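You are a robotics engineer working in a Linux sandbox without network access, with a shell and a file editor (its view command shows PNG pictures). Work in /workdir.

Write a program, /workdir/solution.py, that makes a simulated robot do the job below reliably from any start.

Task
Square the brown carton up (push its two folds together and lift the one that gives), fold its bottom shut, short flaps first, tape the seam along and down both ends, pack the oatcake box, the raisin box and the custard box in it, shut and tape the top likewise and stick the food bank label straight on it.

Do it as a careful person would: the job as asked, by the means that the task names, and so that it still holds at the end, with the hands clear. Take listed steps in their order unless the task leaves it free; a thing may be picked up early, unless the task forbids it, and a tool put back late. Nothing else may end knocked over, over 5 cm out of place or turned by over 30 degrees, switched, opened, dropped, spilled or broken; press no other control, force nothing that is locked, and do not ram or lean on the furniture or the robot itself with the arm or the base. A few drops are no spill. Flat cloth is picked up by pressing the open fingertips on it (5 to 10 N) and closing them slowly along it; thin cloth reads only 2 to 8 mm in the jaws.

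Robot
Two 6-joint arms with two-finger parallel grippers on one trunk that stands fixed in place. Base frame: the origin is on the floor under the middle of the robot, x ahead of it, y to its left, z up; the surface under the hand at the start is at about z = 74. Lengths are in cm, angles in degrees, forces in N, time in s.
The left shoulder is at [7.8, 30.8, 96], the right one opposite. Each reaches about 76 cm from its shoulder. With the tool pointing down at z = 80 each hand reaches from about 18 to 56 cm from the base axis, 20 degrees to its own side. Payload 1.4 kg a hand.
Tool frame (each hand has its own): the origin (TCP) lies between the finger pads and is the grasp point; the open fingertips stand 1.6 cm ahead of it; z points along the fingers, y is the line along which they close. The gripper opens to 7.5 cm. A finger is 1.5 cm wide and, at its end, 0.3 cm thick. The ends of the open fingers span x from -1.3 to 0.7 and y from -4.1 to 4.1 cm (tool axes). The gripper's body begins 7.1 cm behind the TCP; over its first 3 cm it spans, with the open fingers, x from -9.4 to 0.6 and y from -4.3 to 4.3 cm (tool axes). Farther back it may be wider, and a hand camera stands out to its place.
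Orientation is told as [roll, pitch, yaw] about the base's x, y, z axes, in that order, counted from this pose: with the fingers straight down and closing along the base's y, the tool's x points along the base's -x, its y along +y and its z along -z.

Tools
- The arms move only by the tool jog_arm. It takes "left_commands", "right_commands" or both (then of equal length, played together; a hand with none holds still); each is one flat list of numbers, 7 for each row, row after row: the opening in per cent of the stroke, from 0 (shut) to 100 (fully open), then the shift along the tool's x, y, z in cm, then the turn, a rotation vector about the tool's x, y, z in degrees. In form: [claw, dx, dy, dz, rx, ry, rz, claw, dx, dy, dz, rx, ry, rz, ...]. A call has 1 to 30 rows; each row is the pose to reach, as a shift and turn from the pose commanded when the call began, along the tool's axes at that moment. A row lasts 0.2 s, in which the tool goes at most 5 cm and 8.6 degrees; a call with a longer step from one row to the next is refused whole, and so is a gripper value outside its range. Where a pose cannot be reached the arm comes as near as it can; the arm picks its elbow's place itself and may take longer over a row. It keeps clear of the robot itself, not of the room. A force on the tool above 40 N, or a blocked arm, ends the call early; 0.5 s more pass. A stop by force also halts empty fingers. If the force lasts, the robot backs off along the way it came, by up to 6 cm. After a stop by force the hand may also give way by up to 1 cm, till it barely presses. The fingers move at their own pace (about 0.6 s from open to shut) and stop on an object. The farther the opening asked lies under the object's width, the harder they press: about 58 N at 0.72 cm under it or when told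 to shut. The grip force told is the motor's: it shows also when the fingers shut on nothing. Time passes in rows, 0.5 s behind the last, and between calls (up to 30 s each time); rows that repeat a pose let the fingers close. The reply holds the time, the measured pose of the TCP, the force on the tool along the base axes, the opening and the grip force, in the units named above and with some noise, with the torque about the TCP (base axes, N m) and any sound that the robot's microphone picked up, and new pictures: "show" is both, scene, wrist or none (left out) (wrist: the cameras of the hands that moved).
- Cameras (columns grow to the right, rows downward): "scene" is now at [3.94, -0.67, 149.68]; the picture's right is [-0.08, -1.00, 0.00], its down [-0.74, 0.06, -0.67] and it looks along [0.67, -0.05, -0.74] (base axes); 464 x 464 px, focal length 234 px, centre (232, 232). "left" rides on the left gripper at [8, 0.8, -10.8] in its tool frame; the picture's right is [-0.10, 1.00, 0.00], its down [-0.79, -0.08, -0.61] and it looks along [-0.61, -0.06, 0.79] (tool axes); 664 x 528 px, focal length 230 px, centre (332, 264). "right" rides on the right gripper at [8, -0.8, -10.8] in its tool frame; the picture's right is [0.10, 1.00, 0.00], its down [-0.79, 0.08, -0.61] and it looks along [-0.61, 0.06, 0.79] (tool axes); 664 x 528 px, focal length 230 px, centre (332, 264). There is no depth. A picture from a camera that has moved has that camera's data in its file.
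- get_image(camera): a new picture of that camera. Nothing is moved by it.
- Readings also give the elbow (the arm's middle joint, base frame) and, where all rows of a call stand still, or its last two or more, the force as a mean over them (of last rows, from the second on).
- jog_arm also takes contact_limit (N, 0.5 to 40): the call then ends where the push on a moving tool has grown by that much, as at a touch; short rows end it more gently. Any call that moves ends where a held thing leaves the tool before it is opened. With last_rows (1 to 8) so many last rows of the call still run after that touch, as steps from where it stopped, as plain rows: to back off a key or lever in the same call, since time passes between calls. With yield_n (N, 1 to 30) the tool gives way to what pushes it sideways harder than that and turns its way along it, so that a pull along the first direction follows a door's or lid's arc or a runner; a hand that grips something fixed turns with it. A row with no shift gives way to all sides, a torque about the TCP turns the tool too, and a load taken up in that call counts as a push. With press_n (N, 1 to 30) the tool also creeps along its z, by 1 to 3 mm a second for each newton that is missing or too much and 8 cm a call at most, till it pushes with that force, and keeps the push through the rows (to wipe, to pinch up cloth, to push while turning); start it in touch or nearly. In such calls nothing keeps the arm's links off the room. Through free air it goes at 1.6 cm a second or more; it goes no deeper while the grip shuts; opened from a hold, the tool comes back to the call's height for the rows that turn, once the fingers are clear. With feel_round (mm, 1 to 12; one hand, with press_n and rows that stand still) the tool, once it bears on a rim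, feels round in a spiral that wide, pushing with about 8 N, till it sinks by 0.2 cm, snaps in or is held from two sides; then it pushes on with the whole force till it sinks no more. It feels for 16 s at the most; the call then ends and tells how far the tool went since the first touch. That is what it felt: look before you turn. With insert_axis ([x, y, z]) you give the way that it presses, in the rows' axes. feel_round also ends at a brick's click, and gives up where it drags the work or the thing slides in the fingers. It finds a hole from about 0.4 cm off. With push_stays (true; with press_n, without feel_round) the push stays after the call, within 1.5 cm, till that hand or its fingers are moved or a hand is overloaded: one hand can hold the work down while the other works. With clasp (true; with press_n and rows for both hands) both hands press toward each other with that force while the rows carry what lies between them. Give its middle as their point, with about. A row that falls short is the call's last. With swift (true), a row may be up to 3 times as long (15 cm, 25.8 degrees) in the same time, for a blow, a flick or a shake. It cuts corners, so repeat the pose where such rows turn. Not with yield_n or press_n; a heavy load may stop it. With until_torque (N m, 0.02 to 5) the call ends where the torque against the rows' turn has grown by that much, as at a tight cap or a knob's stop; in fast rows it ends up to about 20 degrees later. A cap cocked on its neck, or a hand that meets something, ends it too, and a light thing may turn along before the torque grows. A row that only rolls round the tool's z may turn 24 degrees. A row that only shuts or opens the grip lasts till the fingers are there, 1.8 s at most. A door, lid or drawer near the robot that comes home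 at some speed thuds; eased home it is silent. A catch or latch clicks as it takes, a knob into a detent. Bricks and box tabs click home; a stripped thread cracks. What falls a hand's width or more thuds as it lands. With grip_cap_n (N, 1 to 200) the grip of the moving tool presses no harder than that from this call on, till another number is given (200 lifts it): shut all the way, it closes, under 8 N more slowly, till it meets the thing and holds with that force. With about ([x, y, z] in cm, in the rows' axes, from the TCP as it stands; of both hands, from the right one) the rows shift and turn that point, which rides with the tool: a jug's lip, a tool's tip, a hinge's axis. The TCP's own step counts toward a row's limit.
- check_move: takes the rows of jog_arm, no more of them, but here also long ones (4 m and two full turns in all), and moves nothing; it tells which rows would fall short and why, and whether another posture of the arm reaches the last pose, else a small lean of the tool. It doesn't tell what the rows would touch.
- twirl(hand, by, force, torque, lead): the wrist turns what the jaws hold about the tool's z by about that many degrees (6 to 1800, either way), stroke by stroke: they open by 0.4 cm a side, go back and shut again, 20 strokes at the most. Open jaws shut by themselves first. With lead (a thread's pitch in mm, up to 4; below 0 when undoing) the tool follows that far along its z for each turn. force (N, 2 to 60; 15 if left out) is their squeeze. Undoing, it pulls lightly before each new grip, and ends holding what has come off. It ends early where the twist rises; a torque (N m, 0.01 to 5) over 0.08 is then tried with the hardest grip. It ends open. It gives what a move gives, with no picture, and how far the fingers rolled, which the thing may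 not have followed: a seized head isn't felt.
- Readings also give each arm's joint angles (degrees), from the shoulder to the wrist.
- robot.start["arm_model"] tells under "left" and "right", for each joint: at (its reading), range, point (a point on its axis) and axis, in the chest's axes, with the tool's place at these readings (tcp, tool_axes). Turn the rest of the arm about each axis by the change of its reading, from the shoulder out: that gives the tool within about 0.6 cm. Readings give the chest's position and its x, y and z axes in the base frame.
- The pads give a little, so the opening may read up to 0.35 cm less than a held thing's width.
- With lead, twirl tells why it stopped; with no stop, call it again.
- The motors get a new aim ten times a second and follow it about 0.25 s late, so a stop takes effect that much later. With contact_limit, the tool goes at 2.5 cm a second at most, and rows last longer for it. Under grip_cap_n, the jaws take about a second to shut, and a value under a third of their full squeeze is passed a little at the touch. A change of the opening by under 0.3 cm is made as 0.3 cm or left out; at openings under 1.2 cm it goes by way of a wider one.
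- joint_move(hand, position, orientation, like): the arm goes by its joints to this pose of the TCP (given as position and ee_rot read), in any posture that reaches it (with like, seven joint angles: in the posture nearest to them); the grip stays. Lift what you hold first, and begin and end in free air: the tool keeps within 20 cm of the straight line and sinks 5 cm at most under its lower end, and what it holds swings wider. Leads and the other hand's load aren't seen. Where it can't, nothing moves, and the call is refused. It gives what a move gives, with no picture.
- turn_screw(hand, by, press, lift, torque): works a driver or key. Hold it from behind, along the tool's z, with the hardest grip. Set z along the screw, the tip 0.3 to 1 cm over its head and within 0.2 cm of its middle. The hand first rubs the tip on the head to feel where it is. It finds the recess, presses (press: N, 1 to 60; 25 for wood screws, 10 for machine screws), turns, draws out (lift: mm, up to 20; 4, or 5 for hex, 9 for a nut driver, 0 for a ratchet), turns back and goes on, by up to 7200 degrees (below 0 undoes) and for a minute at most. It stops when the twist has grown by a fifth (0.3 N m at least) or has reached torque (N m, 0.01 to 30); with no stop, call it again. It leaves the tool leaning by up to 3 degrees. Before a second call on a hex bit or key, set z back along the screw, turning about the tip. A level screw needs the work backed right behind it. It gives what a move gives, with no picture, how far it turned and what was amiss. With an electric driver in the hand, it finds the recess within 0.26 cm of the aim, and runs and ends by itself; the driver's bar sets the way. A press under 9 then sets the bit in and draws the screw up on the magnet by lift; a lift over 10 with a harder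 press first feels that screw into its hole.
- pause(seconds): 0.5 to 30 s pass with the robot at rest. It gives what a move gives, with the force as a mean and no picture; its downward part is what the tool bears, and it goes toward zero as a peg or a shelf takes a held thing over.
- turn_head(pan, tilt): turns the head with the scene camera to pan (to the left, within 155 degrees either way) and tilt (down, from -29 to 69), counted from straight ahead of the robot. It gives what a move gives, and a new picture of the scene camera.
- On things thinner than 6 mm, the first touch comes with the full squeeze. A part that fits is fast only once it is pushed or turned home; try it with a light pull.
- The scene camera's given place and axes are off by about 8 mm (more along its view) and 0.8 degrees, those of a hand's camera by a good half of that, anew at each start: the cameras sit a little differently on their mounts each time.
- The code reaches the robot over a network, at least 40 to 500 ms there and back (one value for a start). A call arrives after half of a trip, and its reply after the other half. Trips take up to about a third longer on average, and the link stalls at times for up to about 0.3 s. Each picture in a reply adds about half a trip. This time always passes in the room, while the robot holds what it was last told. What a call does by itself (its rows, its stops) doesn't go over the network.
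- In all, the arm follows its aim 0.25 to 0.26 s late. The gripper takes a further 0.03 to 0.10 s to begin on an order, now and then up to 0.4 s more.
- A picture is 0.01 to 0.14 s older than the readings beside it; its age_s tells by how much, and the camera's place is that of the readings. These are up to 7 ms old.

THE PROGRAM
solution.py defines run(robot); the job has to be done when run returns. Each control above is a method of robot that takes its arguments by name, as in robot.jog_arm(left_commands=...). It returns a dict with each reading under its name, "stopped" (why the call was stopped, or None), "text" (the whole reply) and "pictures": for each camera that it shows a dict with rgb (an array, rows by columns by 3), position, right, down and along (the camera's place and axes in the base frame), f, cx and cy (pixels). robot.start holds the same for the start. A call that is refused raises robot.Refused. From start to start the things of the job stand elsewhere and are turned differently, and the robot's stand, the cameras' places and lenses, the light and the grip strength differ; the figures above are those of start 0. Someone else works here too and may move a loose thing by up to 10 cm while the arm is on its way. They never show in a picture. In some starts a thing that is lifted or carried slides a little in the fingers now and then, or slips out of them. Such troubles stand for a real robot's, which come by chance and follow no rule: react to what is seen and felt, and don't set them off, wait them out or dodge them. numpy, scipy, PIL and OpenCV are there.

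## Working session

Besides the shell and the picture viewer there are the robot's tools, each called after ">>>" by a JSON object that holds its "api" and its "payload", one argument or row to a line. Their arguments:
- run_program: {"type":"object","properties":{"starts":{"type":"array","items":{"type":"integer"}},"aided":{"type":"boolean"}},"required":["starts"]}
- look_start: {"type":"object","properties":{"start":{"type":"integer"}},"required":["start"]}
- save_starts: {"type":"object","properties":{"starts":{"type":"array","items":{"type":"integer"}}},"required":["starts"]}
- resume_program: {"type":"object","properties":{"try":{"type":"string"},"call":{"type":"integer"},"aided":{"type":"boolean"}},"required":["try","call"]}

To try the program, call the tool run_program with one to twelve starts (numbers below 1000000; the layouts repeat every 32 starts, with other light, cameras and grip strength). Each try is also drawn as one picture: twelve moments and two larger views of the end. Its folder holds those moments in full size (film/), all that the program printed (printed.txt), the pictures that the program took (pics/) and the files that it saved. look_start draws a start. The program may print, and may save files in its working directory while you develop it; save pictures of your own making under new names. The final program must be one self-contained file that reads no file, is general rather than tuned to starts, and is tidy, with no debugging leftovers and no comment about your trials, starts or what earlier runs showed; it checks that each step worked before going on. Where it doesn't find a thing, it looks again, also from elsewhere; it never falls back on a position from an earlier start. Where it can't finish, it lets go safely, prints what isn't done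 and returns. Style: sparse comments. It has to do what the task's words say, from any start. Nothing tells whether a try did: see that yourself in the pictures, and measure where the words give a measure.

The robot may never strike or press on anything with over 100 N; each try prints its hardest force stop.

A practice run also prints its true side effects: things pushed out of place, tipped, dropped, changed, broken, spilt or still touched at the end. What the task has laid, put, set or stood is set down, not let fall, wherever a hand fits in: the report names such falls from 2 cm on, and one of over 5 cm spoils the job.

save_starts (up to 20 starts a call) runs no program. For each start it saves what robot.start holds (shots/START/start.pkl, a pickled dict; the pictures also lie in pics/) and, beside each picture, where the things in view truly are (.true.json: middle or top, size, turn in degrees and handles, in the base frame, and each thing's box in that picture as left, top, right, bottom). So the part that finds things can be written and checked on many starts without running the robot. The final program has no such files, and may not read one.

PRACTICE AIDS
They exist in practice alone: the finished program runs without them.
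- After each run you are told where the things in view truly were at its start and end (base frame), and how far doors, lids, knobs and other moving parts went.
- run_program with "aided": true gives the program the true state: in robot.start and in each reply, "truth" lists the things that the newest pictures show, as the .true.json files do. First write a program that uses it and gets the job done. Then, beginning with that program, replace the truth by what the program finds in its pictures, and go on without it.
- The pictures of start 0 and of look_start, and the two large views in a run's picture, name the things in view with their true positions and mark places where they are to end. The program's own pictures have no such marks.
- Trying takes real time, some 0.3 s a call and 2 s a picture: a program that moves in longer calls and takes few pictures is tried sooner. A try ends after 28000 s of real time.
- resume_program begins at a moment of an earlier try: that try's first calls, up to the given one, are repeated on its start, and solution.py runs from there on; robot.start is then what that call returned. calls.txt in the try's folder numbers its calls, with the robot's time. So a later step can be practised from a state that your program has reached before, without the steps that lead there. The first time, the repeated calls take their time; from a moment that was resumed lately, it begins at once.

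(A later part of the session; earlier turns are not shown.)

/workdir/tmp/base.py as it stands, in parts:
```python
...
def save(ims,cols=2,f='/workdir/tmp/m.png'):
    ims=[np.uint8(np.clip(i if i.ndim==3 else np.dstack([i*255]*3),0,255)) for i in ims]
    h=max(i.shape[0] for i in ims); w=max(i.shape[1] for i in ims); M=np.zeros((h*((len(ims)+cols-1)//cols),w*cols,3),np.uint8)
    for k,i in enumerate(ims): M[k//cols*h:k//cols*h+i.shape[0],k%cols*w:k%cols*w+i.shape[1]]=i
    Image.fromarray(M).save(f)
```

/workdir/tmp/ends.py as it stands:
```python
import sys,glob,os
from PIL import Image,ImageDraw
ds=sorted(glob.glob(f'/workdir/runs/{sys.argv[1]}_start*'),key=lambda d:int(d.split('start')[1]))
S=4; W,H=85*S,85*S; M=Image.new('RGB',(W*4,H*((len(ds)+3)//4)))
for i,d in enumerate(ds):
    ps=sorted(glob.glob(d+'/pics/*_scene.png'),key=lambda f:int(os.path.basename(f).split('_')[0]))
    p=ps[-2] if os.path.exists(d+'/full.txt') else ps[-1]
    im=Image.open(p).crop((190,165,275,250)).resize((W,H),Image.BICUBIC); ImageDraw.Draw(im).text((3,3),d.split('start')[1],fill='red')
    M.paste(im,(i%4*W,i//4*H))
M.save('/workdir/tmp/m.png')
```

View /workdir/tmp/m.png

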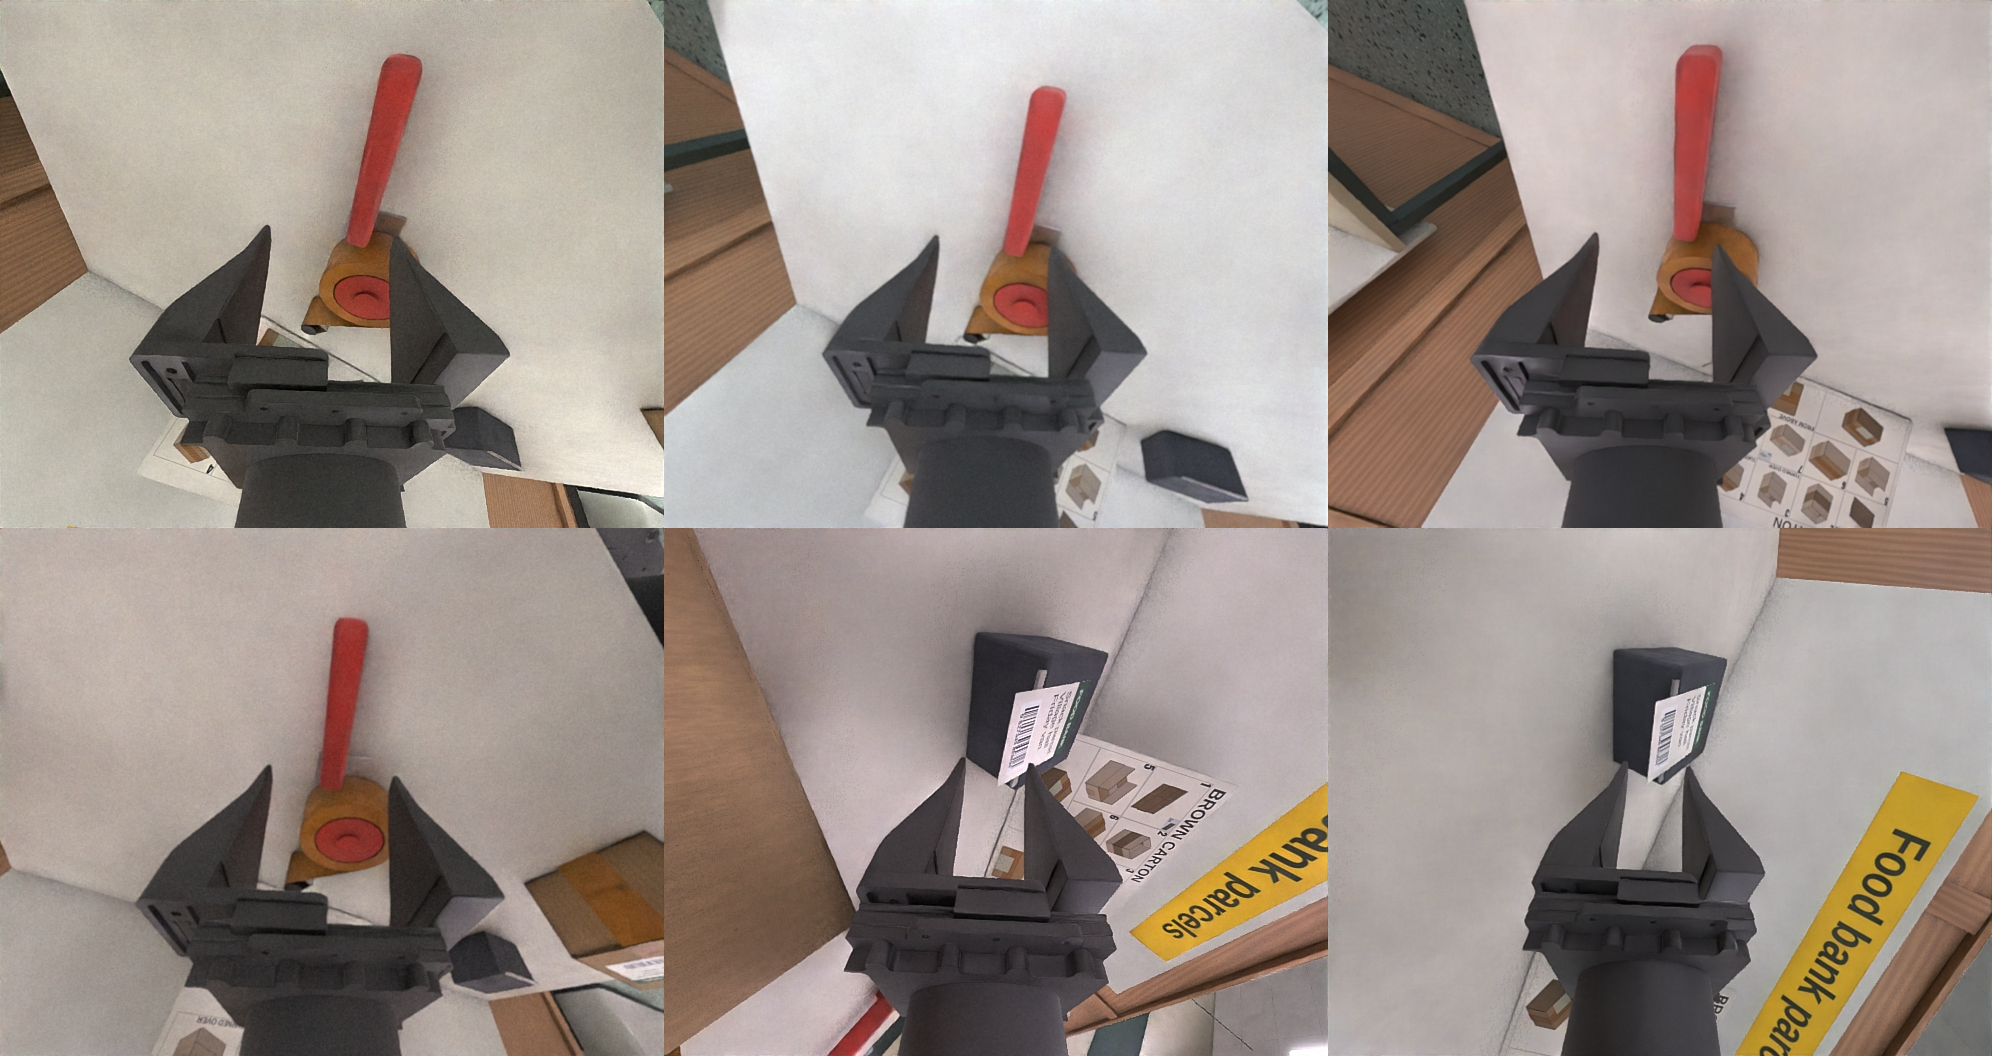

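```bash
cd /workdir && python3 - <<'E'
import glob,os
from PIL import Image
a=Image.open('runs/199_start6175/film.png').convert('RGB')
W=Image.new('RGB',(1500,700))
W.paste(a.crop((360,625,475,715)).resize((805,630),Image.LANCZOS),(0,0))
W.paste(a.crop((1060,800,1215,955)).rotate(180).resize((690,690),Image.LANCZOS),(810,0))
W.save('tmp/m.png')
E
ls tmp | head -200 | tr '\n' ' '
```

```text
__pycache__ a.py base.py body.py body2.py bodyP.pkl bx.py ck_creased.pkl ck_gun.pkl ck_held.pkl ck_laid.pkl ck_lift.pkl ck_near.pkl ck_out.pkl ck_pin.pkl ck_pinch.pkl ck_short.pkl ck_square.pkl ck_stand.pkl ck_top.pkl ckpic.py cr.py d1.py drift.py dryall.txt e.py e1.py e2.py e3.py e4.py e5.py ends.py far.py ff.py fin_t.py final_try.py flip.py flip2.py fp.py fr.py full.txt g1.py g2.py gk.py gm.py gunpath.py gunpath2.py hp.py hp2.py hv.py ix.py jb.py la.py la2.py lab.pkl lab.py lab1.py lab2.py lab3.py lay.py lay0.png lay1.png lay2.py lays.py log.pkl m.png m1.png m2.png mont.py off.py off2.py p1.py p2.py p3.py p4.py p5.py park.py pin.py pk.py r1.py rd.pkl rd.py rd2.pkl realign.py rol.py rol2.py rol3.py rv.py s5.py seam.py seam2.py seam3.py seam4.npy seam4.py sp.py t1.py t2.py t3.py t30.py t31.py t4.py t5.py t6.py t7.py t8.py t81.py t9.py tapes.py tg.py tg2.py tg3.py tg_prev.pkl tg_sol192.pkl tg_soln.pkl tgc_0.pkl tgc_1.pkl tgc_10.pkl tgc_11.pkl tgc_12.pkl tgc_13.pkl tgc_14.pkl tgc_15.pkl tgc_16.pkl tgc_17.pkl tgc_18.pkl tgc_19.pkl tgc_2.pkl tgc_20.pkl tgc_21.pkl tgc_22.pkl tgc_23.pkl tgc_24.pkl tgc_25.pkl tgc_26.pkl tgc_27.pkl tgc_28.pkl tgc_29.pkl tgc_3.pkl tgc_30.pkl tgc_31.pkl tgc_32.pkl tgc_33.pkl tgc_34.pkl tgc_35.pkl tgc_36.pkl tgc_37.pkl tgc_38.pkl tgc_39.pkl tgc_4.pkl tgc_40.pkl tgc_41.pkl tgc_42.pkl tgc_43.pkl tgc_44.pkl tgc_45.pkl tgc_46.pkl tgc_47.pkl tgc_48.pkl tgc_49.pkl tgc_5.pkl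 tgc_50.pkl tgc_51.pkl tgc_52.pkl tgc_53.pkl tgc_54.pkl tgc_55.pkl tgc_56.pkl tgc_57.pkl tgc_58.pkl tgc_59.pkl tgc_6.pkl tgc_60.pkl tgc_61.pkl tgc_62.pkl tgc_63.pkl tgc_64.pkl tgc_7.pkl tgc_8.pkl tgc_9.pkl tgset.pkl tgset.py top1.py vt.py w1.py w2.py w3.py walls.py 
```

View /workdir/tmp/m.png

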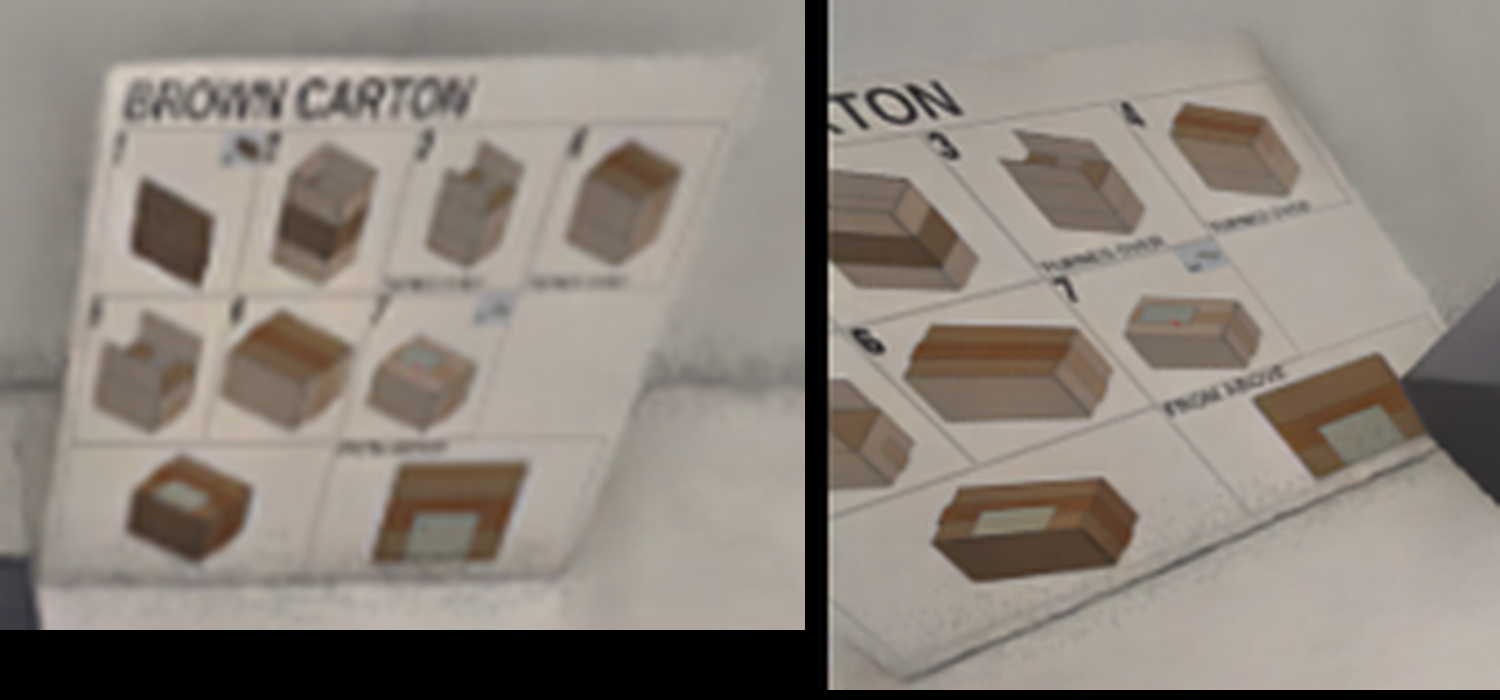

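>>> {"api": "run_program", "payload": {
  "starts": [7181,7183,7188,7189,7192,7195,7197,7198,7168,7171,7177,7196]
}}

```text
start 7181: the program ran to its end; ended at 1187 s after 682 calls; force stops 0; side effects: none; picture: runs/200_start7181/film.png
truly, at the start (base frame, cm): brown carton middle [42.0, -17.5, 74.2], turned -90.0 degrees; oatcake box middle [28.8, 11.6, 76.0], turned -104.0 degrees; brown carton inside top [37.5, -17.5, 81.8], turned -90.0 degrees; raisin box middle [41.0, 5.0, 75.8], turned -94.0 degrees; custard box middle [51.6, 9.0, 76.1], turned 53.0 degrees; food bank label middle [64.0, -5.0, 81.5], turned -90.0 degrees; brown carton left bottom flap middle [33.5, -14.0, 74.8], turned to 0.0 degrees (shut 90.0, open 0.0); brown carton front bottom flap middle [33.1, -17.5, 74.2], turned to 0.0 degrees (shut 90.0, open 0.0); brown carton left wall middle [42.0, -14.0, 74.8], turned to 2.0 degrees (shut 90.0, open 0.0); brown carton back bottom flap middle [33.1, -32.5, 75.1], turned to 0.0 degrees (shut 90.0, open 0.0); brown carton back wall middle [42.0, -32.5, 75.1], turned to 178.0 degrees (shut 90.0, open 0.0); brown carton left top flap middle [50.5, -14.0, 74.8], turned to 0.0 degrees (shut 90.0, open 0.0); brown carton front top flap middle [50.9, -17.5, 74.2], turned to 0.0 degrees (shut 90.0, open 0.0); brown carton back top flap middle [50.9, -32.5, 75.1], turned to 0.0 degrees (shut 90.0, open 0.0); label feeder middle [66.6, -5.0, 77.7], turned -90.0 degrees; red tape gun middle [48.4, -54.6, 76.9], turned 10.0 degrees
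truly, at the end (base frame, cm): brown carton middle [46.4, -0.2, 79.2], turned -85.0 degrees; food bank label middle [41.9, 0.6, 84.5], turned -176.0 degrees; red tape gun middle [47.3, -56.8, 76.9], turned 20.0 degrees
truly, parts that move: brown carton left bottom flap turns from 90 (shut) to 0 (open) degrees: 0 at the start, 0 to 161.5 on the way, 89.7 at the end; brown carton front bottom flap turns from 90 (shut) to 0 (open) degrees: 0 at the start, -1.8 to 90.6 on the way, 90 at the end; brown carton left wall turns from 90 (shut) to 0 (open) degrees: 2 at the start, 2 to 135 on the way, 88.9 at the end; brown carton back bottom flap turns from 90 (shut) to 0 (open) degrees: 0 at the start, -5.2 to 90.5 on the way, 90 at the end; brown carton back wall turns from 90 (shut) to 0 (open) degrees: 178 at the start, 45 to 178 on the way, 91.1 at the end; brown carton left top flap turns from 90 (shut) to 0 (open) degrees: 0 at the start, 0 to 96.7 on the way, 90 at the end; brown carton front top flap turns from 90 (shut) to 0 (open) degrees: 0 at the start, -0.8 to 90.3 on the way, 90.3 at the end; brown carton back top flap turns from 90 (shut) to 0 (open) degrees: 0 at the start, -2 to 90.3 on the way, 90.2 at the end
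The carton is packed, taped and labelled.

start 7183: the program ran to its end; ended at 1274 s after 716 calls; force stops 0; side effects: none; picture: runs/200_start7183/film.png
truly, at the start (base frame, cm): oatcake box middle [42.2, 23.3, 76.0], turned 94.0 degrees; brown carton inside top [44.4, -6.2, 81.8], turned -80.0 degrees; raisin box middle [56.1, 13.5, 75.8], turned -126.0 degrees; custard box middle [60.1, 26.1, 76.1], turned -169.0 degrees; food bank label middle [76.7, 13.3, 81.5], turned -120.0 degrees; brown carton left bottom flap middle [39.8, -3.4, 74.8], turned to 0.0 degrees (shut 90.0, open 0.0); brown carton front bottom flap middle [40.0, -6.9, 74.2], turned to 0.0 degrees (shut 90.0, open 0.0); brown carton back bottom flap middle [42.7, -21.7, 75.1], turned to 0.0 degrees (shut 90.0, open 0.0); brown carton left wall middle [48.2, -1.9, 74.8], turned to 2.0 degrees (shut 90.0, open 0.0); brown carton back wall middle [51.4, -20.1, 75.1], turned to 178.0 degrees (shut 90.0, open 0.0); brown carton left top flap middle [56.5, -0.4, 74.8], turned to 0.0 degrees (shut 90.0, open 0.0); brown carton front top flap middle [57.5, -3.8, 74.2], turned to 0.0 degrees (shut 90.0, open 0.0); brown carton back top flap middle [60.1, -18.6, 75.1], turned to 0.0 degrees (shut 90.0, open 0.0)
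truly, at the end (base frame, cm): food bank label middle [44.4, -0.7, 84.5], turned -179.0 degrees
truly, parts that move: brown carton left bottom flap turns from 90 (shut) to 0 (open) degrees: 0 at the start, 0 to 159.8 on the way, 89.7 at the end; brown carton front bottom flap turns from 90 (shut) to 0 (open) degrees: 0 at the start, -2 to 90.5 on the way, 90 at the end; brown carton back bottom flap turns from 90 (shut) to 0 (open) degrees: 0 at the start, -2 to 90.5 on the way, 90 at the end; brown carton left wall turns from 90 (shut) to 0 (open) degrees: 2 at the start, 2 to 135 on the way, 88.3 at the end; brown carton back wall turns from 90 (shut) to 0 (open) degrees: 178 at the start, 45 to 178 on the way, 91.7 at the end; brown carton left top flap turns from 90 (shut) to 0 (open) degrees: 0 at the start, 0 to 97 on the way, 89.9 at the end; brown carton front top flap turns from 90 (shut) to 0 (open) degrees: 0 at the start, -0.5 to 90.3 on the way, 90.3 at the end; brown carton back top flap turns from 90 (shut) to 0 (open) degrees: 0 at the start, -0.7 to 90.3 on the way, 89.7 at the end
clear_table: the oatcake box has moved
The carton is packed, taped and labelled.

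start 7188: the program ran to its end; ended at 1514 s after 718 calls; force stops 0; side effects: none; picture: runs/200_start7188/film.png
truly, at the start (base frame, cm): brown carton middle [44.6, -2.3, 74.2], turned -70.0 degrees; oatcake box middle [31.5, 18.4, 76.0], turned -85.0 degrees; brown carton inside top [40.4, -3.9, 81.8], turned -70.0 degrees; raisin box middle [48.0, 25.7, 75.8], turned -84.0 degrees; custard box middle [62.5, 20.6, 76.1], turned 7.0 degrees; food bank label middle [63.3, 5.2, 81.5], turned -59.0 degrees; brown carton left bottom flap middle [35.4, -1.9, 74.8], turned to 0.0 degrees (shut 90.0, open 0.0); brown carton front bottom flap middle [36.3, -5.4, 74.2], turned to 0.0 degrees (shut 90.0, open 0.0); brown carton left wall middle [43.4, 1.0, 74.8], turned to 2.0 degrees (shut 90.0, open 0.0); brown carton back bottom flap middle [41.4, -19.5, 75.1], turned to 0.0 degrees (shut 90.0, open 0.0); brown carton back wall middle [49.7, -16.4, 75.1], turned to 178.0 degrees (shut 90.0, open 0.0); brown carton left top flap middle [51.4, 3.8, 74.8], turned to 0.0 degrees (shut 90.0, open 0.0); brown carton front top flap middle [53.0, 0.7, 74.2], turned to 0.0 degrees (shut 90.0, open 0.0); brown carton back top flap middle [58.1, -13.4, 75.1], turned to 0.0 degrees (shut 90.0, open 0.0); label feeder middle [65.6, 6.5, 77.7], turned -59.0 degrees
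truly, at the end (base frame, cm): brown carton middle [46.8, -0.8, 79.2], turned -92.0 degrees; food bank label middle [42.4, -0.7, 84.6], turned -2.0 degrees; red tape gun middle [49.0, -43.0, 76.9], turned -13.0 degrees
truly, parts that move: brown carton left bottom flap turns from 90 (shut) to 0 (open) degrees: 0 at the start, 0 to 162.6 on the way, 89.7 at the end; brown carton front bottom flap turns from 90 (shut) to 0 (open) degrees: 0 at the start, -2.5 to 90.5 on the way, 90 at the end; brown carton left wall turns from 90 (shut) to 0 (open) degrees: 2 at the start, 2 to 135 on the way, 87.5 at the end; brown carton back bottom flap turns from 90 (shut) to 0 (open) degrees: 0 at the start, -5.5 to 90.4 on the way, 90 at the end; brown carton back wall turns from 90 (shut) to 0 (open) degrees: 178 at the start, 45 to 178 on the way, 92.5 at the end; brown carton left top flap turns from 90 (shut) to 0 (open) degrees: 0 at the start, 0 to 96.9 on the way, 89.7 at the end; brown carton front top flap turns from 90 (shut) to 0 (open) degrees: 0 at the start, -1.9 to 90.3 on the way, 90 at the end; brown carton back top flap turns from 90 (shut) to 0 (open) degrees: 0 at the start, -4.5 to 90.3 on the way, 89.1 at the end
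The carton is packed, taped and labelled.

start 7189: the program ran to its end; ended at 1634 s after 920 calls; force stops 0; side effects: none; picture: runs/200_start7189/film.png
truly, at the start (base frame, cm): brown carton middle [45.4, -4.3, 74.2], turned -64.0 degrees; oatcake box middle [40.4, 24.4, 76.0], turned 80.0 degrees; brown carton inside top [41.4, -6.2, 81.8], turned -64.0 degrees; raisin box middle [49.9, 17.2, 75.8], turned -104.0 degrees; custard box middle [58.7, 22.5, 76.1], turned -95.0 degrees; food bank label middle [71.2, 16.1, 81.5], turned -119.0 degrees; brown carton left bottom flap middle [36.2, -4.8, 74.8], turned to 0.0 degrees (shut 90.0, open 0.0); brown carton front bottom flap middle [37.4, -8.1, 74.2], turned to 0.0 degrees (shut 90.0, open 0.0); brown carton left wall middle [43.9, -1.1, 74.8], turned to 2.0 degrees (shut 90.0, open 0.0); brown carton back bottom flap middle [43.9, -21.6, 75.1], turned to 0.0 degrees (shut 90.0, open 0.0); brown carton back wall middle [51.9, -17.8, 75.1], turned to 178.0 degrees (shut 90.0, open 0.0); brown carton left top flap middle [51.5, 2.6, 74.8], turned to 0.0 degrees (shut 90.0, open 0.0); brown carton front top flap middle [53.4, -0.4, 74.2], turned to 0.0 degrees (shut 90.0, open 0.0); brown carton back top flap middle [59.9, -13.9, 75.1], turned to 0.0 degrees (shut 90.0, open 0.0)
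truly, at the end (base frame, cm): food bank label middle [44.5, -0.3, 84.5], turned -176.0 degrees; red tape gun middle [51.3, -43.0, 76.9], turned 18.0 degrees
truly, parts that move: brown carton left bottom flap turns from 90 (shut) to 0 (open) degrees: 0 at the start, 0 to 159.8 on the way, 89.7 at the end; brown carton front bottom flap turns from 90 (shut) to 0 (open) degrees: 0 at the start, -2.1 to 90.5 on the way, 90 at the end; brown carton left wall turns from 90 (shut) to 0 (open) degrees: 2 at the start, 2 to 135 on the way, 87.4 at the end; brown carton back bottom flap turns from 90 (shut) to 0 (open) degrees: 0 at the start, -7.6 to 90.5 on the way, 90 at the end; brown carton back wall turns from 90 (shut) to 0 (open) degrees: 178 at the start, 45 to 178 on the way, 92.6 at the end; brown carton left top flap turns from 90 (shut) to 0 (open) degrees: 0 at the start, 0 to 96.7 on the way, 90 at the end; brown carton front top flap turns from 90 (shut) to 0 (open) degrees: 0 at the start, -2 to 90.3 on the way, 90.3 at the end; brown carton back top flap turns from 90 (shut) to 0 (open) degrees: 0 at the start, -2.8 to 90.4 on the way, 90.1 at the end
tape_end: an arm was stopped on its way
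tape_end: an arm was stopped
tape_end: an arm was stopped
pack: an arm was stopped on its way
The carton is packed, taped and labelled.

start 7192: the program ran to its end; ended at 1312 s after 734 calls; force stops 0; side effects: none; picture: runs/200_start7192/film.png
truly, at the start (base frame, cm): brown carton middle [45.4, -11.3, 74.2], turned -92.0 degrees; oatcake box middle [39.7, 21.1, 76.0], turned 104.0 degrees; brown carton inside top [40.9, -11.2, 81.8], turned -92.0 degrees; raisin box middle [51.6, 23.9, 75.8], turned -35.0 degrees; custard box middle [49.5, 10.4, 76.1], turned 95.0 degrees; food bank label middle [64.8, 5.9, 81.5], turned -73.0 degrees; brown carton left bottom flap middle [37.0, -7.5, 74.8], turned to 0.0 degrees (shut 90.0, open 0.0); brown carton front bottom flap middle [36.5, -11.0, 74.2], turned to 0.0 degrees (shut 90.0, open 0.0); brown carton back bottom flap middle [35.9, -26.0, 75.1], turned to 0.0 degrees (shut 90.0, open 0.0); brown carton left wall middle [45.5, -7.8, 74.8], turned to 2.0 degrees (shut 90.0, open 0.0); brown carton back wall middle [44.8, -26.3, 75.1], turned to 178.0 degrees (shut 90.0, open 0.0); brown carton left top flap middle [54.0, -8.2, 74.8], turned to 0.0 degrees (shut 90.0, open 0.0); brown carton front top flap middle [54.3, -11.7, 74.2], turned to 0.0 degrees (shut 90.0, open 0.0); brown carton back top flap middle [53.7, -26.7, 75.1], turned to 0.0 degrees (shut 90.0, open 0.0)
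truly, at the end (base frame, cm): brown carton middle [46.8, -0.3, 79.2], turned -87.0 degrees; food bank label middle [42.9, -1.7, 84.5], turned 4.0 degrees; red tape gun middle [48.2, -48.0, 76.9], turned 23.0 degrees
truly, parts that move: brown carton left bottom flap turns from 90 (shut) to 0 (open) degrees: 0 at the start, 0 to 159.9 on the way, 89.7 at the end; brown carton front bottom flap turns from 90 (shut) to 0 (open) degrees: 0 at the start, -2.6 to 90.5 on the way, 90 at the end; brown carton back bottom flap turns from 90 (shut) to 0 (open) degrees: 0 at the start, -8.5 to 90.6 on the way, 90 at the end; brown carton left wall turns from 90 (shut) to 0 (open) degrees: 2 at the start, 2 to 135 on the way, 87.7 at the end; brown carton back wall turns from 90 (shut) to 0 (open) degrees: 178 at the start, 45 to 178 on the way, 92.3 at the end; brown carton left top flap turns from 90 (shut) to 0 (open) degrees: 0 at the start, 0 to 96.8 on the way, 89.8 at the end; brown carton front top flap turns from 90 (shut) to 0 (open) degrees: 0 at the start, -0.8 to 90.3 on the way, 90.1 at the end; brown carton back top flap turns from 90 (shut) to 0 (open) degrees: 0 at the start, -5.7 to 90.4 on the way, 90 at the end
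The carton is packed, taped and labelled.

start 7195: the program ran to its end; ended at 1514 s after 779 calls; force stops 0; side effects: none; picture: runs/200_start7195/film.png
truly, at the start (base frame, cm): brown carton middle [43.8, -3.9, 74.2], turned -91.0 degrees; oatcake box middle [36.5, 20.0, 76.0], turned -87.0 degrees; brown carton inside top [39.3, -3.9, 81.8], turned -91.0 degrees; raisin box middle [46.7, 25.9, 75.8], turned 72.0 degrees; custard box middle [58.1, 17.8, 76.1], turned 4.0 degrees; food bank label middle [69.0, 10.0, 81.5], turned -90.0 degrees; brown carton front bottom flap middle [34.9, -3.8, 74.2], turned to 0.0 degrees (shut 90.0, open 0.0); brown carton back bottom flap middle [34.7, -18.8, 75.1], turned to 0.0 degrees (shut 90.0, open 0.0); brown carton left bottom flap middle [35.3, -0.3, 74.8], turned to 0.0 degrees (shut 90.0, open 0.0); brown carton back wall middle [43.6, -18.9, 75.1], turned to 178.0 degrees (shut 90.0, open 0.0); brown carton left wall middle [43.8, -0.4, 74.8], turned to 2.0 degrees (shut 90.0, open 0.0); brown carton front top flap middle [52.6, -4.0, 74.2], turned to 0.0 degrees (shut 90.0, open 0.0); brown carton left top flap middle [52.3, -0.5, 74.8], turned to 0.0 degrees (shut 90.0, open 0.0); brown carton back top flap middle [52.5, -19.0, 75.1], turned to 0.0 degrees (shut 90.0, open 0.0); red tape gun middle [53.4, -39.6, 76.9], turned 10.0 degrees
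truly, at the end (base frame, cm): food bank label middle [42.5, -0.1, 84.5], turned 180.0 degrees
truly, parts that move: brown carton front bottom flap turns from 90 (shut) to 0 (open) degrees: 0 at the start, -2.2 to 90.5 on the way, 90 at the end; brown carton back bottom flap turns from 90 (shut) to 0 (open) degrees: 0 at the start, -8.3 to 90.5 on the way, 90 at the end; brown carton left bottom flap turns from 90 (shut) to 0 (open) degrees: 0 at the start, 0 to 160.9 on the way, 89.7 at the end; brown carton back wall turns from 90 (shut) to 0 (open) degrees: 178 at the start, 45 to 178 on the way, 92.6 at the end; brown carton left wall turns from 90 (shut) to 0 (open) degrees: 2 at the start, 2 to 135 on the way, 87.4 at the end; brown carton front top flap turns from 90 (shut) to 0 (open) degrees: 0 at the start, -1.3 to 90.3 on the way, 90.3 at the end; brown carton left top flap turns from 90 (shut) to 0 (open) degrees: 0 at the start, 0 to 96.7 on the way, 90 at the end; brown carton back top flap turns from 90 (shut) to 0 (open) degrees: 0 at the start, -5.8 to 90.3 on the way, 90.2 at the end
clear_table: an arm was stopped
tape_end: an arm was stopped on its way
tape_end: an arm was stopped on its way
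The carton is packed, taped and labelled.

start 7197: the program ran to its end; ended at 1287 s after 719 calls; force stops 0; side effects: none; picture: runs/200_start7197/film.png
truly, at the start (base frame, cm): brown carton middle [44.9, -2.4, 74.2], turned -99.0 degrees; oatcake box middle [30.9, 18.7, 76.0], turned 97.0 degrees; brown carton inside top [40.5, -1.6, 81.8], turned -99.0 degrees; raisin box middle [41.6, 17.9, 75.8], turned -70.0 degrees; custard box middle [52.7, 25.6, 76.1], turned 123.0 degrees; food bank label middle [66.4, 20.6, 81.5], turned -111.0 degrees; brown carton back bottom flap middle [33.7, -15.7, 75.1], turned to 0.0 degrees (shut 90.0, open 0.0); brown carton front bottom flap middle [36.2, -0.9, 74.2], turned to 0.0 degrees (shut 90.0, open 0.0); brown carton left bottom flap middle [37.1, 2.5, 74.8], turned to 0.0 degrees (shut 90.0, open 0.0); brown carton back wall middle [42.5, -17.2, 75.1], turned to 178.0 degrees (shut 90.0, open 0.0); brown carton left wall middle [45.5, 1.1, 74.8], turned to 2.0 degrees (shut 90.0, open 0.0); brown carton back top flap middle [51.2, -18.6, 75.1], turned to 0.0 degrees (shut 90.0, open 0.0); brown carton left top flap middle [53.9, -0.3, 74.8], turned to 0.0 degrees (shut 90.0, open 0.0); label feeder middle [68.8, 19.7, 77.7], turned -111.0 degrees; brown carton front top flap middle [53.7, -3.8, 74.2], turned to 0.0 degrees (shut 90.0, open 0.0); red tape gun middle [45.9, -41.5, 76.9], turned 28.0 degrees
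truly, at the end (base frame, cm): food bank label middle [43.6, -0.2, 84.5], turned -180.0 degrees; red tape gun middle [45.6, -41.2, 76.9], turned 31.0 degrees
truly, parts that move: brown carton back bottom flap turns from 90 (shut) to 0 (open) degrees: 0 at the start, -8.8 to 90.8 on the way, 90 at the end; brown carton front bottom flap turns from 90 (shut) to 0 (open) degrees: 0 at the start, -2 to 90.4 on the way, 90 at the end; brown carton left bottom flap turns from 90 (shut) to 0 (open) degrees: 0 at the start, 0 to 157.4 on the way, 89.7 at the end; brown carton back wall turns from 90 (shut) to 0 (open) degrees: 178 at the start, 45 to 178 on the way, 89.8 at the end; brown carton left wall turns from 90 (shut) to 0 (open) degrees: 2 at the start, 2 to 135 on the way, 90.2 at the end; brown carton back top flap turns from 90 (shut) to 0 (open) degrees: 0 at the start, -9.2 to 90.3 on the way, 90 at the end; brown carton left top flap turns from 90 (shut) to 0 (open) degrees: 0 at the start, 0 to 96.8 on the way, 89.7 at the end; brown carton front top flap turns from 90 (shut) to 0 (open) degrees: 0 at the start, -0.9 to 90.3 on the way, 89.9 at the end
The carton is packed, taped and labelled.

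start 7198: the program ran to its end; ended at 1240 s after 719 calls; force stops 0; side effects: none; picture: runs/200_start7198/film.png
truly, at the start (base frame, cm): brown carton middle [52.0, -12.5, 74.2], turned -90.0 degrees; oatcake box middle [40.5, 19.0, 76.0], turned -124.0 degrees; brown carton inside top [47.5, -12.5, 81.8], turned -90.0 degrees; raisin box middle [53.2, 8.1, 75.8], turned -132.0 degrees; custard box middle [68.5, 13.4, 76.1], turned 50.0 degrees; food bank label middle [74.0, 0.0, 81.5], turned -90.0 degrees; brown carton back bottom flap middle [43.1, -27.5, 75.1], turned to 0.0 degrees (shut 90.0, open 0.0); brown carton front bottom flap middle [43.1, -12.5, 74.2], turned to 0.0 degrees (shut 90.0, open 0.0); brown carton left bottom flap middle [43.5, -9.0, 74.8], turned to 0.0 degrees (shut 90.0, open 0.0); brown carton back wall middle [52.0, -27.5, 75.1], turned to 178.0 degrees (shut 90.0, open 0.0); brown carton left wall middle [52.0, -9.0, 74.8], turned to 2.0 degrees (shut 90.0, open 0.0); brown carton back top flap middle [60.9, -27.5, 75.1], turned to 0.0 degrees (shut 90.0, open 0.0); brown carton front top flap middle [60.9, -12.5, 74.2], turned to 0.0 degrees (shut 90.0, open 0.0); brown carton left top flap middle [60.5, -9.0, 74.8], turned to 0.0 degrees (shut 90.0, open 0.0); red tape gun middle [58.4, -49.6, 76.9], turned 10.0 degrees
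truly, at the end (base frame, cm): brown carton middle [49.2, -0.4, 79.2], turned -88.0 degrees; food bank label middle [44.5, -1.7, 84.5], turned -179.0 degrees
truly, parts that move: brown carton back bottom flap turns from 90 (shut) to 0 (open) degrees: 0 at the start, -5.5 to 90.5 on the way, 90 at the end; brown carton front bottom flap turns from 90 (shut) to 0 (open) degrees: 0 at the start, -1.9 to 90.5 on the way, 90 at the end; brown carton left bottom flap turns from 90 (shut) to 0 (open) degrees: 0 at the start, 0 to 159 on the way, 89.7 at the end; brown carton back wall turns from 90 (shut) to 0 (open) degrees: 178 at the start, 45 to 178 on the way, 92.5 at the end; brown carton left wall turns from 90 (shut) to 0 (open) degrees: 2 at the start, 2 to 135 on the way, 87.5 at the end; brown carton back top flap turns from 90 (shut) to 0 (open) degrees: 0 at the start, -3.7 to 90.3 on the way, 90.2 at the end; brown carton front top flap turns from 90 (shut) to 0 (open) degrees: 0 at the start, -1.8 to 90.4 on the way, 90.1 at the end; brown carton left top flap turns from 90 (shut) to 0 (open) degrees: 0 at the start, -1.5 to 96.7 on the way, 90 at the end
The carton is packed, taped and labelled.

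start 7168: the program ran to its end; ended at 1282 s after 727 calls; force stops 0; side effects: none; picture: runs/200_start7168/film.png
truly, at the start (base frame, cm): brown carton middle [47.8, -18.0, 74.2], turned -92.0 degrees; oatcake box middle [40.4, 10.5, 76.0], turned 91.0 degrees; brown carton inside top [43.3, -17.8, 81.8], turned -92.0 degrees; raisin box middle [54.3, 11.2, 75.8], turned 98.0 degrees; custard box middle [52.3, -1.1, 76.1], turned 171.0 degrees; food bank label middle [76.2, -3.0, 81.5], turned -64.0 degrees; brown carton front bottom flap middle [38.9, -17.6, 74.2], turned to 0.0 degrees (shut 90.0, open 0.0); brown carton left bottom flap middle [39.4, -14.1, 74.8], turned to 0.0 degrees (shut 90.0, open 0.0); brown carton back bottom flap middle [38.3, -32.6, 75.1], turned to 0.0 degrees (shut 90.0, open 0.0); brown carton left wall middle [47.9, -14.4, 74.8], turned to 2.0 degrees (shut 90.0, open 0.0); brown carton back wall middle [47.2, -32.9, 75.1], turned to 178.0 degrees (shut 90.0, open 0.0); brown carton left top flap middle [56.4, -14.8, 74.8], turned to 0.0 degrees (shut 90.0, open 0.0); brown carton front top flap middle [56.7, -18.3, 74.2], turned to 0.0 degrees (shut 90.0, open 0.0); brown carton back top flap middle [56.1, -33.3, 75.1], turned to 0.0 degrees (shut 90.0, open 0.0)
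truly, at the end (base frame, cm): brown carton middle [49.1, -0.7, 79.2], turned -88.0 degrees; food bank label middle [43.8, -0.7, 84.5], turned 2.0 degrees
truly, parts that move: brown carton front bottom flap turns from 90 (shut) to 0 (open) degrees: 0 at the start, -1.8 to 90.5 on the way, 90 at the end; brown carton left bottom flap turns from 90 (shut) to 0 (open) degrees: 0 at the start, 0 to 160.8 on the way, 89.7 at the end; brown carton back bottom flap turns from 90 (shut) to 0 (open) degrees: 0 at the start, -7.9 to 90.5 on the way, 90 at the end; brown carton left wall turns from 90 (shut) to 0 (open) degrees: 2 at the start, 2 to 135 on the way, 87.8 at the end; brown carton back wall turns from 90 (shut) to 0 (open) degrees: 178 at the start, 45 to 178 on the way, 92.2 at the end; brown carton left top flap turns from 90 (shut) to 0 (open) degrees: 0 at the start, -1.5 to 96.8 on the way, 89.8 at the end; brown carton front top flap turns from 90 (shut) to 0 (open) degrees: 0 at the start, -0.7 to 90.3 on the way, 90.1 at the end; brown carton back top flap turns from 90 (shut) to 0 (open) degrees: 0 at the start, -3.4 to 90.3 on the way, 90.1 at the end
pack: the oatcake box has moved
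The carton is packed, taped and labelled.

start 7171: the program ran to its end; ended at 1365 s after 737 calls; force stops 0; side effects: none; picture: runs/200_start7171/film.png
truly, at the start (base frame, cm): brown carton middle [47.0, -7.5, 74.2], turned -90.0 degrees; oatcake box middle [34.4, 17.0, 76.0], turned 64.0 degrees; brown carton inside top [42.5, -7.5, 81.8], turned -90.0 degrees; raisin box middle [47.7, 17.2, 75.8], turned 84.0 degrees; custard box middle [58.7, 15.9, 76.1], turned -134.0 degrees; food bank label middle [69.0, 5.0, 81.5], turned -90.0 degrees; brown carton front bottom flap middle [38.1, -7.5, 74.2], turned to 0.0 degrees (shut 90.0, open 0.0); brown carton back bottom flap middle [38.1, -22.5, 75.1], turned to 0.0 degrees (shut 90.0, open 0.0); brown carton left bottom flap middle [38.5, -4.0, 74.8], turned to 0.0 degrees (shut 90.0, open 0.0); brown carton back wall middle [47.0, -22.5, 75.1], turned to 178.0 degrees (shut 90.0, open 0.0); brown carton left wall middle [47.0, -4.0, 74.8], turned to 2.0 degrees (shut 90.0, open 0.0); brown carton front top flap middle [55.9, -7.5, 74.2], turned to 0.0 degrees (shut 90.0, open 0.0); brown carton left top flap middle [55.5, -4.0, 74.8], turned to 0.0 degrees (shut 90.0, open 0.0); brown carton back top flap middle [55.9, -22.5, 75.1], turned to 0.0 degrees (shut 90.0, open 0.0); label feeder middle [71.6, 5.0, 77.7], turned -90.0 degrees; red tape gun middle [53.4, -44.6, 76.9], turned 10.0 degrees
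truly, at the end (base frame, cm): brown carton middle [45.3, -0.2, 79.2], turned -86.0 degrees; food bank label middle [40.4, -0.3, 84.6], turned -173.0 degrees
truly, parts that move: brown carton front bottom flap turns from 90 (shut) to 0 (open) degrees: 0 at the start, -2.1 to 90.4 on the way, 90 at the end; brown carton back bottom flap turns from 90 (shut) to 0 (open) degrees: 0 at the start, -3.6 to 90.5 on the way, 90 at the end; brown carton left bottom flap turns from 90 (shut) to 0 (open) degrees: 0 at the start, -1.1 to 157.1 on the way, 89.7 at the end; brown carton back wall turns from 90 (shut) to 0 (open) degrees: 178 at the start, 45 to 178 on the way, 92.6 at the end; brown carton left wall turns from 90 (shut) to 0 (open) degrees: 2 at the start, 2 to 135 on the way, 87.4 at the end; brown carton front top flap turns from 90 (shut) to 0 (open) degrees: 0 at the start, -0.7 to 90.3 on the way, 90 at the end; brown carton left top flap turns from 90 (shut) to 0 (open) degrees: 0 at the start, 0 to 97.1 on the way, 89.8 at the end; brown carton back top flap turns from 90 (shut) to 0 (open) degrees: 0 at the start, -0.9 to 90.3 on the way, 89.5 at the end
square_up: the carton does not stay open
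The carton is packed, taped and labelled.

start 7177: the program ran to its end; ended at 1243 s after 659 calls; force stops 0; side effects: none; picture: runs/200_start7177/film.png
truly, at the start (base frame, cm): brown carton middle [45.9, -16.8, 74.2], turned -54.0 degrees; oatcake box middle [30.3, 14.3, 76.0], turned -58.0 degrees; brown carton inside top [42.3, -19.4, 81.8], turned -54.0 degrees; raisin box middle [44.6, 18.2, 75.8], turned -12.0 degrees; custard box middle [52.9, 5.4, 76.1], turned 50.0 degrees; food bank label middle [66.7, 3.3, 81.5], turned -73.0 degrees; brown carton left bottom flap middle [37.0, -19.0, 74.8], turned to 0.0 degrees (shut 90.0, open 0.0); brown carton front bottom flap middle [38.8, -22.0, 74.2], turned to 0.0 degrees (shut 90.0, open 0.0); brown carton left wall middle [43.9, -13.9, 74.8], turned to 2.0 degrees (shut 90.0, open 0.0); brown carton left top flap middle [50.7, -8.9, 74.8], turned to 0.0 degrees (shut 90.0, open 0.0); brown carton back bottom flap middle [47.6, -34.1, 75.1], turned to 0.0 degrees (shut 90.0, open 0.0); brown carton front top flap middle [53.1, -11.5, 74.2], turned to 0.0 degrees (shut 90.0, open 0.0); brown carton back wall middle [54.8, -28.9, 75.1], turned to 178.0 degrees (shut 90.0, open 0.0); brown carton back top flap middle [62.0, -23.6, 75.1], turned to 0.0 degrees (shut 90.0, open 0.0); red tape gun middle [52.9, -52.0, 76.9], turned 24.0 degrees
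truly, at the end (base frame, cm): brown carton middle [47.0, -1.1, 79.2], turned -90.0 degrees; food bank label middle [43.4, -1.6, 84.5], turned -3.0 degrees; red tape gun middle [52.6, -53.5, 76.9], turned 25.0 degrees
truly, parts that move: brown carton left bottom flap turns from 90 (shut) to 0 (open) degrees: 0 at the start, 0 to 161.5 on the way, 89.7 at the end; brown carton front bottom flap turns from 90 (shut) to 0 (open) degrees: 0 at the start, -3.2 to 90.5 on the way, 90 at the end; brown carton left wall turns from 90 (shut) to 0 (open) degrees: 2 at the start, 2 to 135 on the way, 87.6 at the end; brown carton left top flap turns from 90 (shut) to 0 (open) degrees: 0 at the start, -1.5 to 96.7 on the way, 89.9 at the end; brown carton back bottom flap turns from 90 (shut) to 0 (open) degrees: 0 at the start, -7.2 to 90.5 on the way, 90 at the end; brown carton front top flap turns from 90 (shut) to 0 (open) degrees: 0 at the start, -1.5 to 90.3 on the way, 90.1 at the end; brown carton back wall turns from 90 (shut) to 0 (open) degrees: 178 at the start, 45 to 178 on the way, 92.4 at the end; brown carton back top flap turns from 90 (shut) to 0 (open) degrees: 0 at the start, -7.5 to 90.3 on the way, 90.2 at the end
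The carton is packed, taped and labelled.

start 7196: the program ran to its end; ended at 1490 s after 697 calls; force stops 0; side effects: none; picture: runs/200_start7196/film.png
truly, at the start (base frame, cm): brown carton middle [37.7, -11.9, 74.2], turned -71.0 degrees; oatcake box middle [29.4, 19.5, 76.0], turned -75.0 degrees; brown carton inside top [33.5, -13.3, 81.8], turned -71.0 degrees; raisin box middle [40.0, 16.4, 75.8], turned 70.0 degrees; custard box middle [53.2, 11.6, 76.1], turned -89.0 degrees; food bank label middle [66.8, 7.8, 81.5], turned -102.0 degrees; brown carton front bottom flap middle [29.3, -14.7, 74.2], turned to 0.0 degrees (shut 90.0, open 0.0); brown carton left bottom flap middle [28.5, -11.3, 74.8], turned to 0.0 degrees (shut 90.0, open 0.0); brown carton left wall middle [36.6, -8.6, 74.8], turned to 2.0 degrees (shut 90.0, open 0.0); brown carton back bottom flap middle [34.1, -28.9, 75.1], turned to 0.0 degrees (shut 90.0, open 0.0); brown carton back wall middle [42.5, -26.1, 75.1], turned to 178.0 degrees (shut 90.0, open 0.0); brown carton front top flap middle [46.1, -9.0, 74.2], turned to 0.0 degrees (shut 90.0, open 0.0); brown carton left top flap middle [44.6, -5.8, 74.8], turned to 0.0 degrees (shut 90.0, open 0.0); brown carton back top flap middle [50.9, -23.2, 75.1], turned to 0.0 degrees (shut 90.0, open 0.0); label feeder middle [69.4, 7.3, 77.7], turned -102.0 degrees; red tape gun middle [45.3, -52.6, 76.9], turned 29.0 degrees
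truly, at the end (base frame, cm): brown carton middle [46.2, 0.0, 79.2], turned -86.0 degrees; food bank label middle [41.1, -0.4, 84.9], turned -177.0 degrees; red tape gun middle [45.1, -53.6, 76.9], turned 31.0 degrees
truly, parts that move: brown carton front bottom flap turns from 90 (shut) to 0 (open) degrees: 0 at the start, -2.2 to 90.5 on the way, 90 at the end; brown carton left bottom flap turns from 90 (shut) to 0 (open) degrees: 0 at the start, -1 to 157.5 on the way, 89.7 at the end; brown carton left wall turns from 90 (shut) to 0 (open) degrees: 2 at the start, 2 to 135 on the way, 87.6 at the end; brown carton back bottom flap turns from 90 (shut) to 0 (open) degrees: 0 at the start, -1.7 to 90.4 on the way, 90 at the end; brown carton back wall turns from 90 (shut) to 0 (open) degrees: 178 at the start, 45 to 178 on the way, 92.4 at the end; brown carton front top flap turns from 90 (shut) to 0 (open) degrees: 0 at the start, -1.7 to 90.3 on the way, 90 at the end; brown carton left top flap turns from 90 (shut) to 0 (open) degrees: 0 at the start, 0 to 97.2 on the way, 89.7 at the end; brown carton back top flap turns from 90 (shut) to 0 (open) degrees: 0 at the start, -1 to 90.3 on the way, 87.2 at the end
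tape_end: an arm was stopped
The carton is packed, taped and labelled.
```

```bash
cd /workdir && python3 tmp/ends.py 200; python3 tmp/lab.py 200; echo; cat tmp/ix.py; cat m.py
```

```text
7177 -1 -4.0 4.5 | 7168 -1 -1.0 2.6 | 7192 -1 -0.8 3.9 | 7188 -1 0.0 3.9 | 7196 1 -1.5 3.3 | 7181 1 -1.2 3.7 | 7198 1 -1.2 3.5 | 7195 1 -0.8 3.6 | 7183 1 -0.2 3.4 | 7189 1 0.5 3.1 | 7197 1 0.5 3.0 | 7171 1 2.5 3.2 | 
import glob,os,sys
d=glob.glob(f'/workdir/runs/{sys.argv[1]}_start{sys.argv[2]}')[0]; a,b=map(float,sys.argv[3:5]) if sys.argv[3:] else (0,1e9)
C=[l.split() for l in open(d+'/calls.txt') if l[0].isdigit()]
P=iter(sorted(glob.glob(d+'/pics/*.png'),key=lambda f:int(os.path.basename(f).split('_')[0]))[3:])
o=[];t=0
for c in C:
    s=f"{float(c[1])-t:.1f}"; t=float(c[1])
    if c[3] in('get_image','turn_head'): s=f"[{c[0]}@{t:.0f}:{os.path.basename(next(P))[:-4].replace('_scene','')}]"
    elif c[3]!='jog_arm': s=c[3]+s
    if a<t<b and (sys.argv[3:] or s[0]=='[' or c[3]=='joint_move'): o.append(s)
print(' '.join(o))
import sys,glob,os
from PIL import Image, ImageDraw
# m.py cols run/start/pic[:crop[:scale]] ...   pic: prefix in pics, or film/NN, or -k_cam (k-th last of a camera)
ims=[]; cols=int(sys.argv[1])
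for a in sys.argv[2:]:
    p=a.split(':'); run,st,name=p[0].split('/',2); d=f'/workdir/runs/{run}_start{st}'
    if name.startswith('-'): k,cam=name.split('_'); fs=[sorted(glob.glob(f'{d}/pics/*{cam}.png'),key=lambda f:int(os.path.basename(f).split('_')[0]))[int(k)]]
    else: fs=sorted(glob.glob(f'{d}/pics/{name}*.png') or glob.glob(f'{d}/{name}*.png'))
    for f in fs:
        im=Image.open(f).convert('RGB')
        if len(p)>1 and p[1]: im=im.crop(tuple(map(int,p[1].split(','))))
        if len(p)>2: k=float(p[2]); im=im.resize((int(im.width*k),int(im.height*k)),Image.LANCZOS)
        ImageDraw.Draw(im).text((3,3),st+'/'+os.path.basename(f)[:-4],fill=(255,255,0)); ims.append(im)
w=max(i.width for i in ims);h=max(i.height for i in ims)
M=Image.new('RGB',(w*min(cols,len(ims)),h*((len(ims)+cols-1)//cols)))
for k,im in enumerate(ims): M.paste(im,((k%cols)*w,(k//cols)*h))
M.save('/workdir/tmp/m.png'); print(M.size)
```

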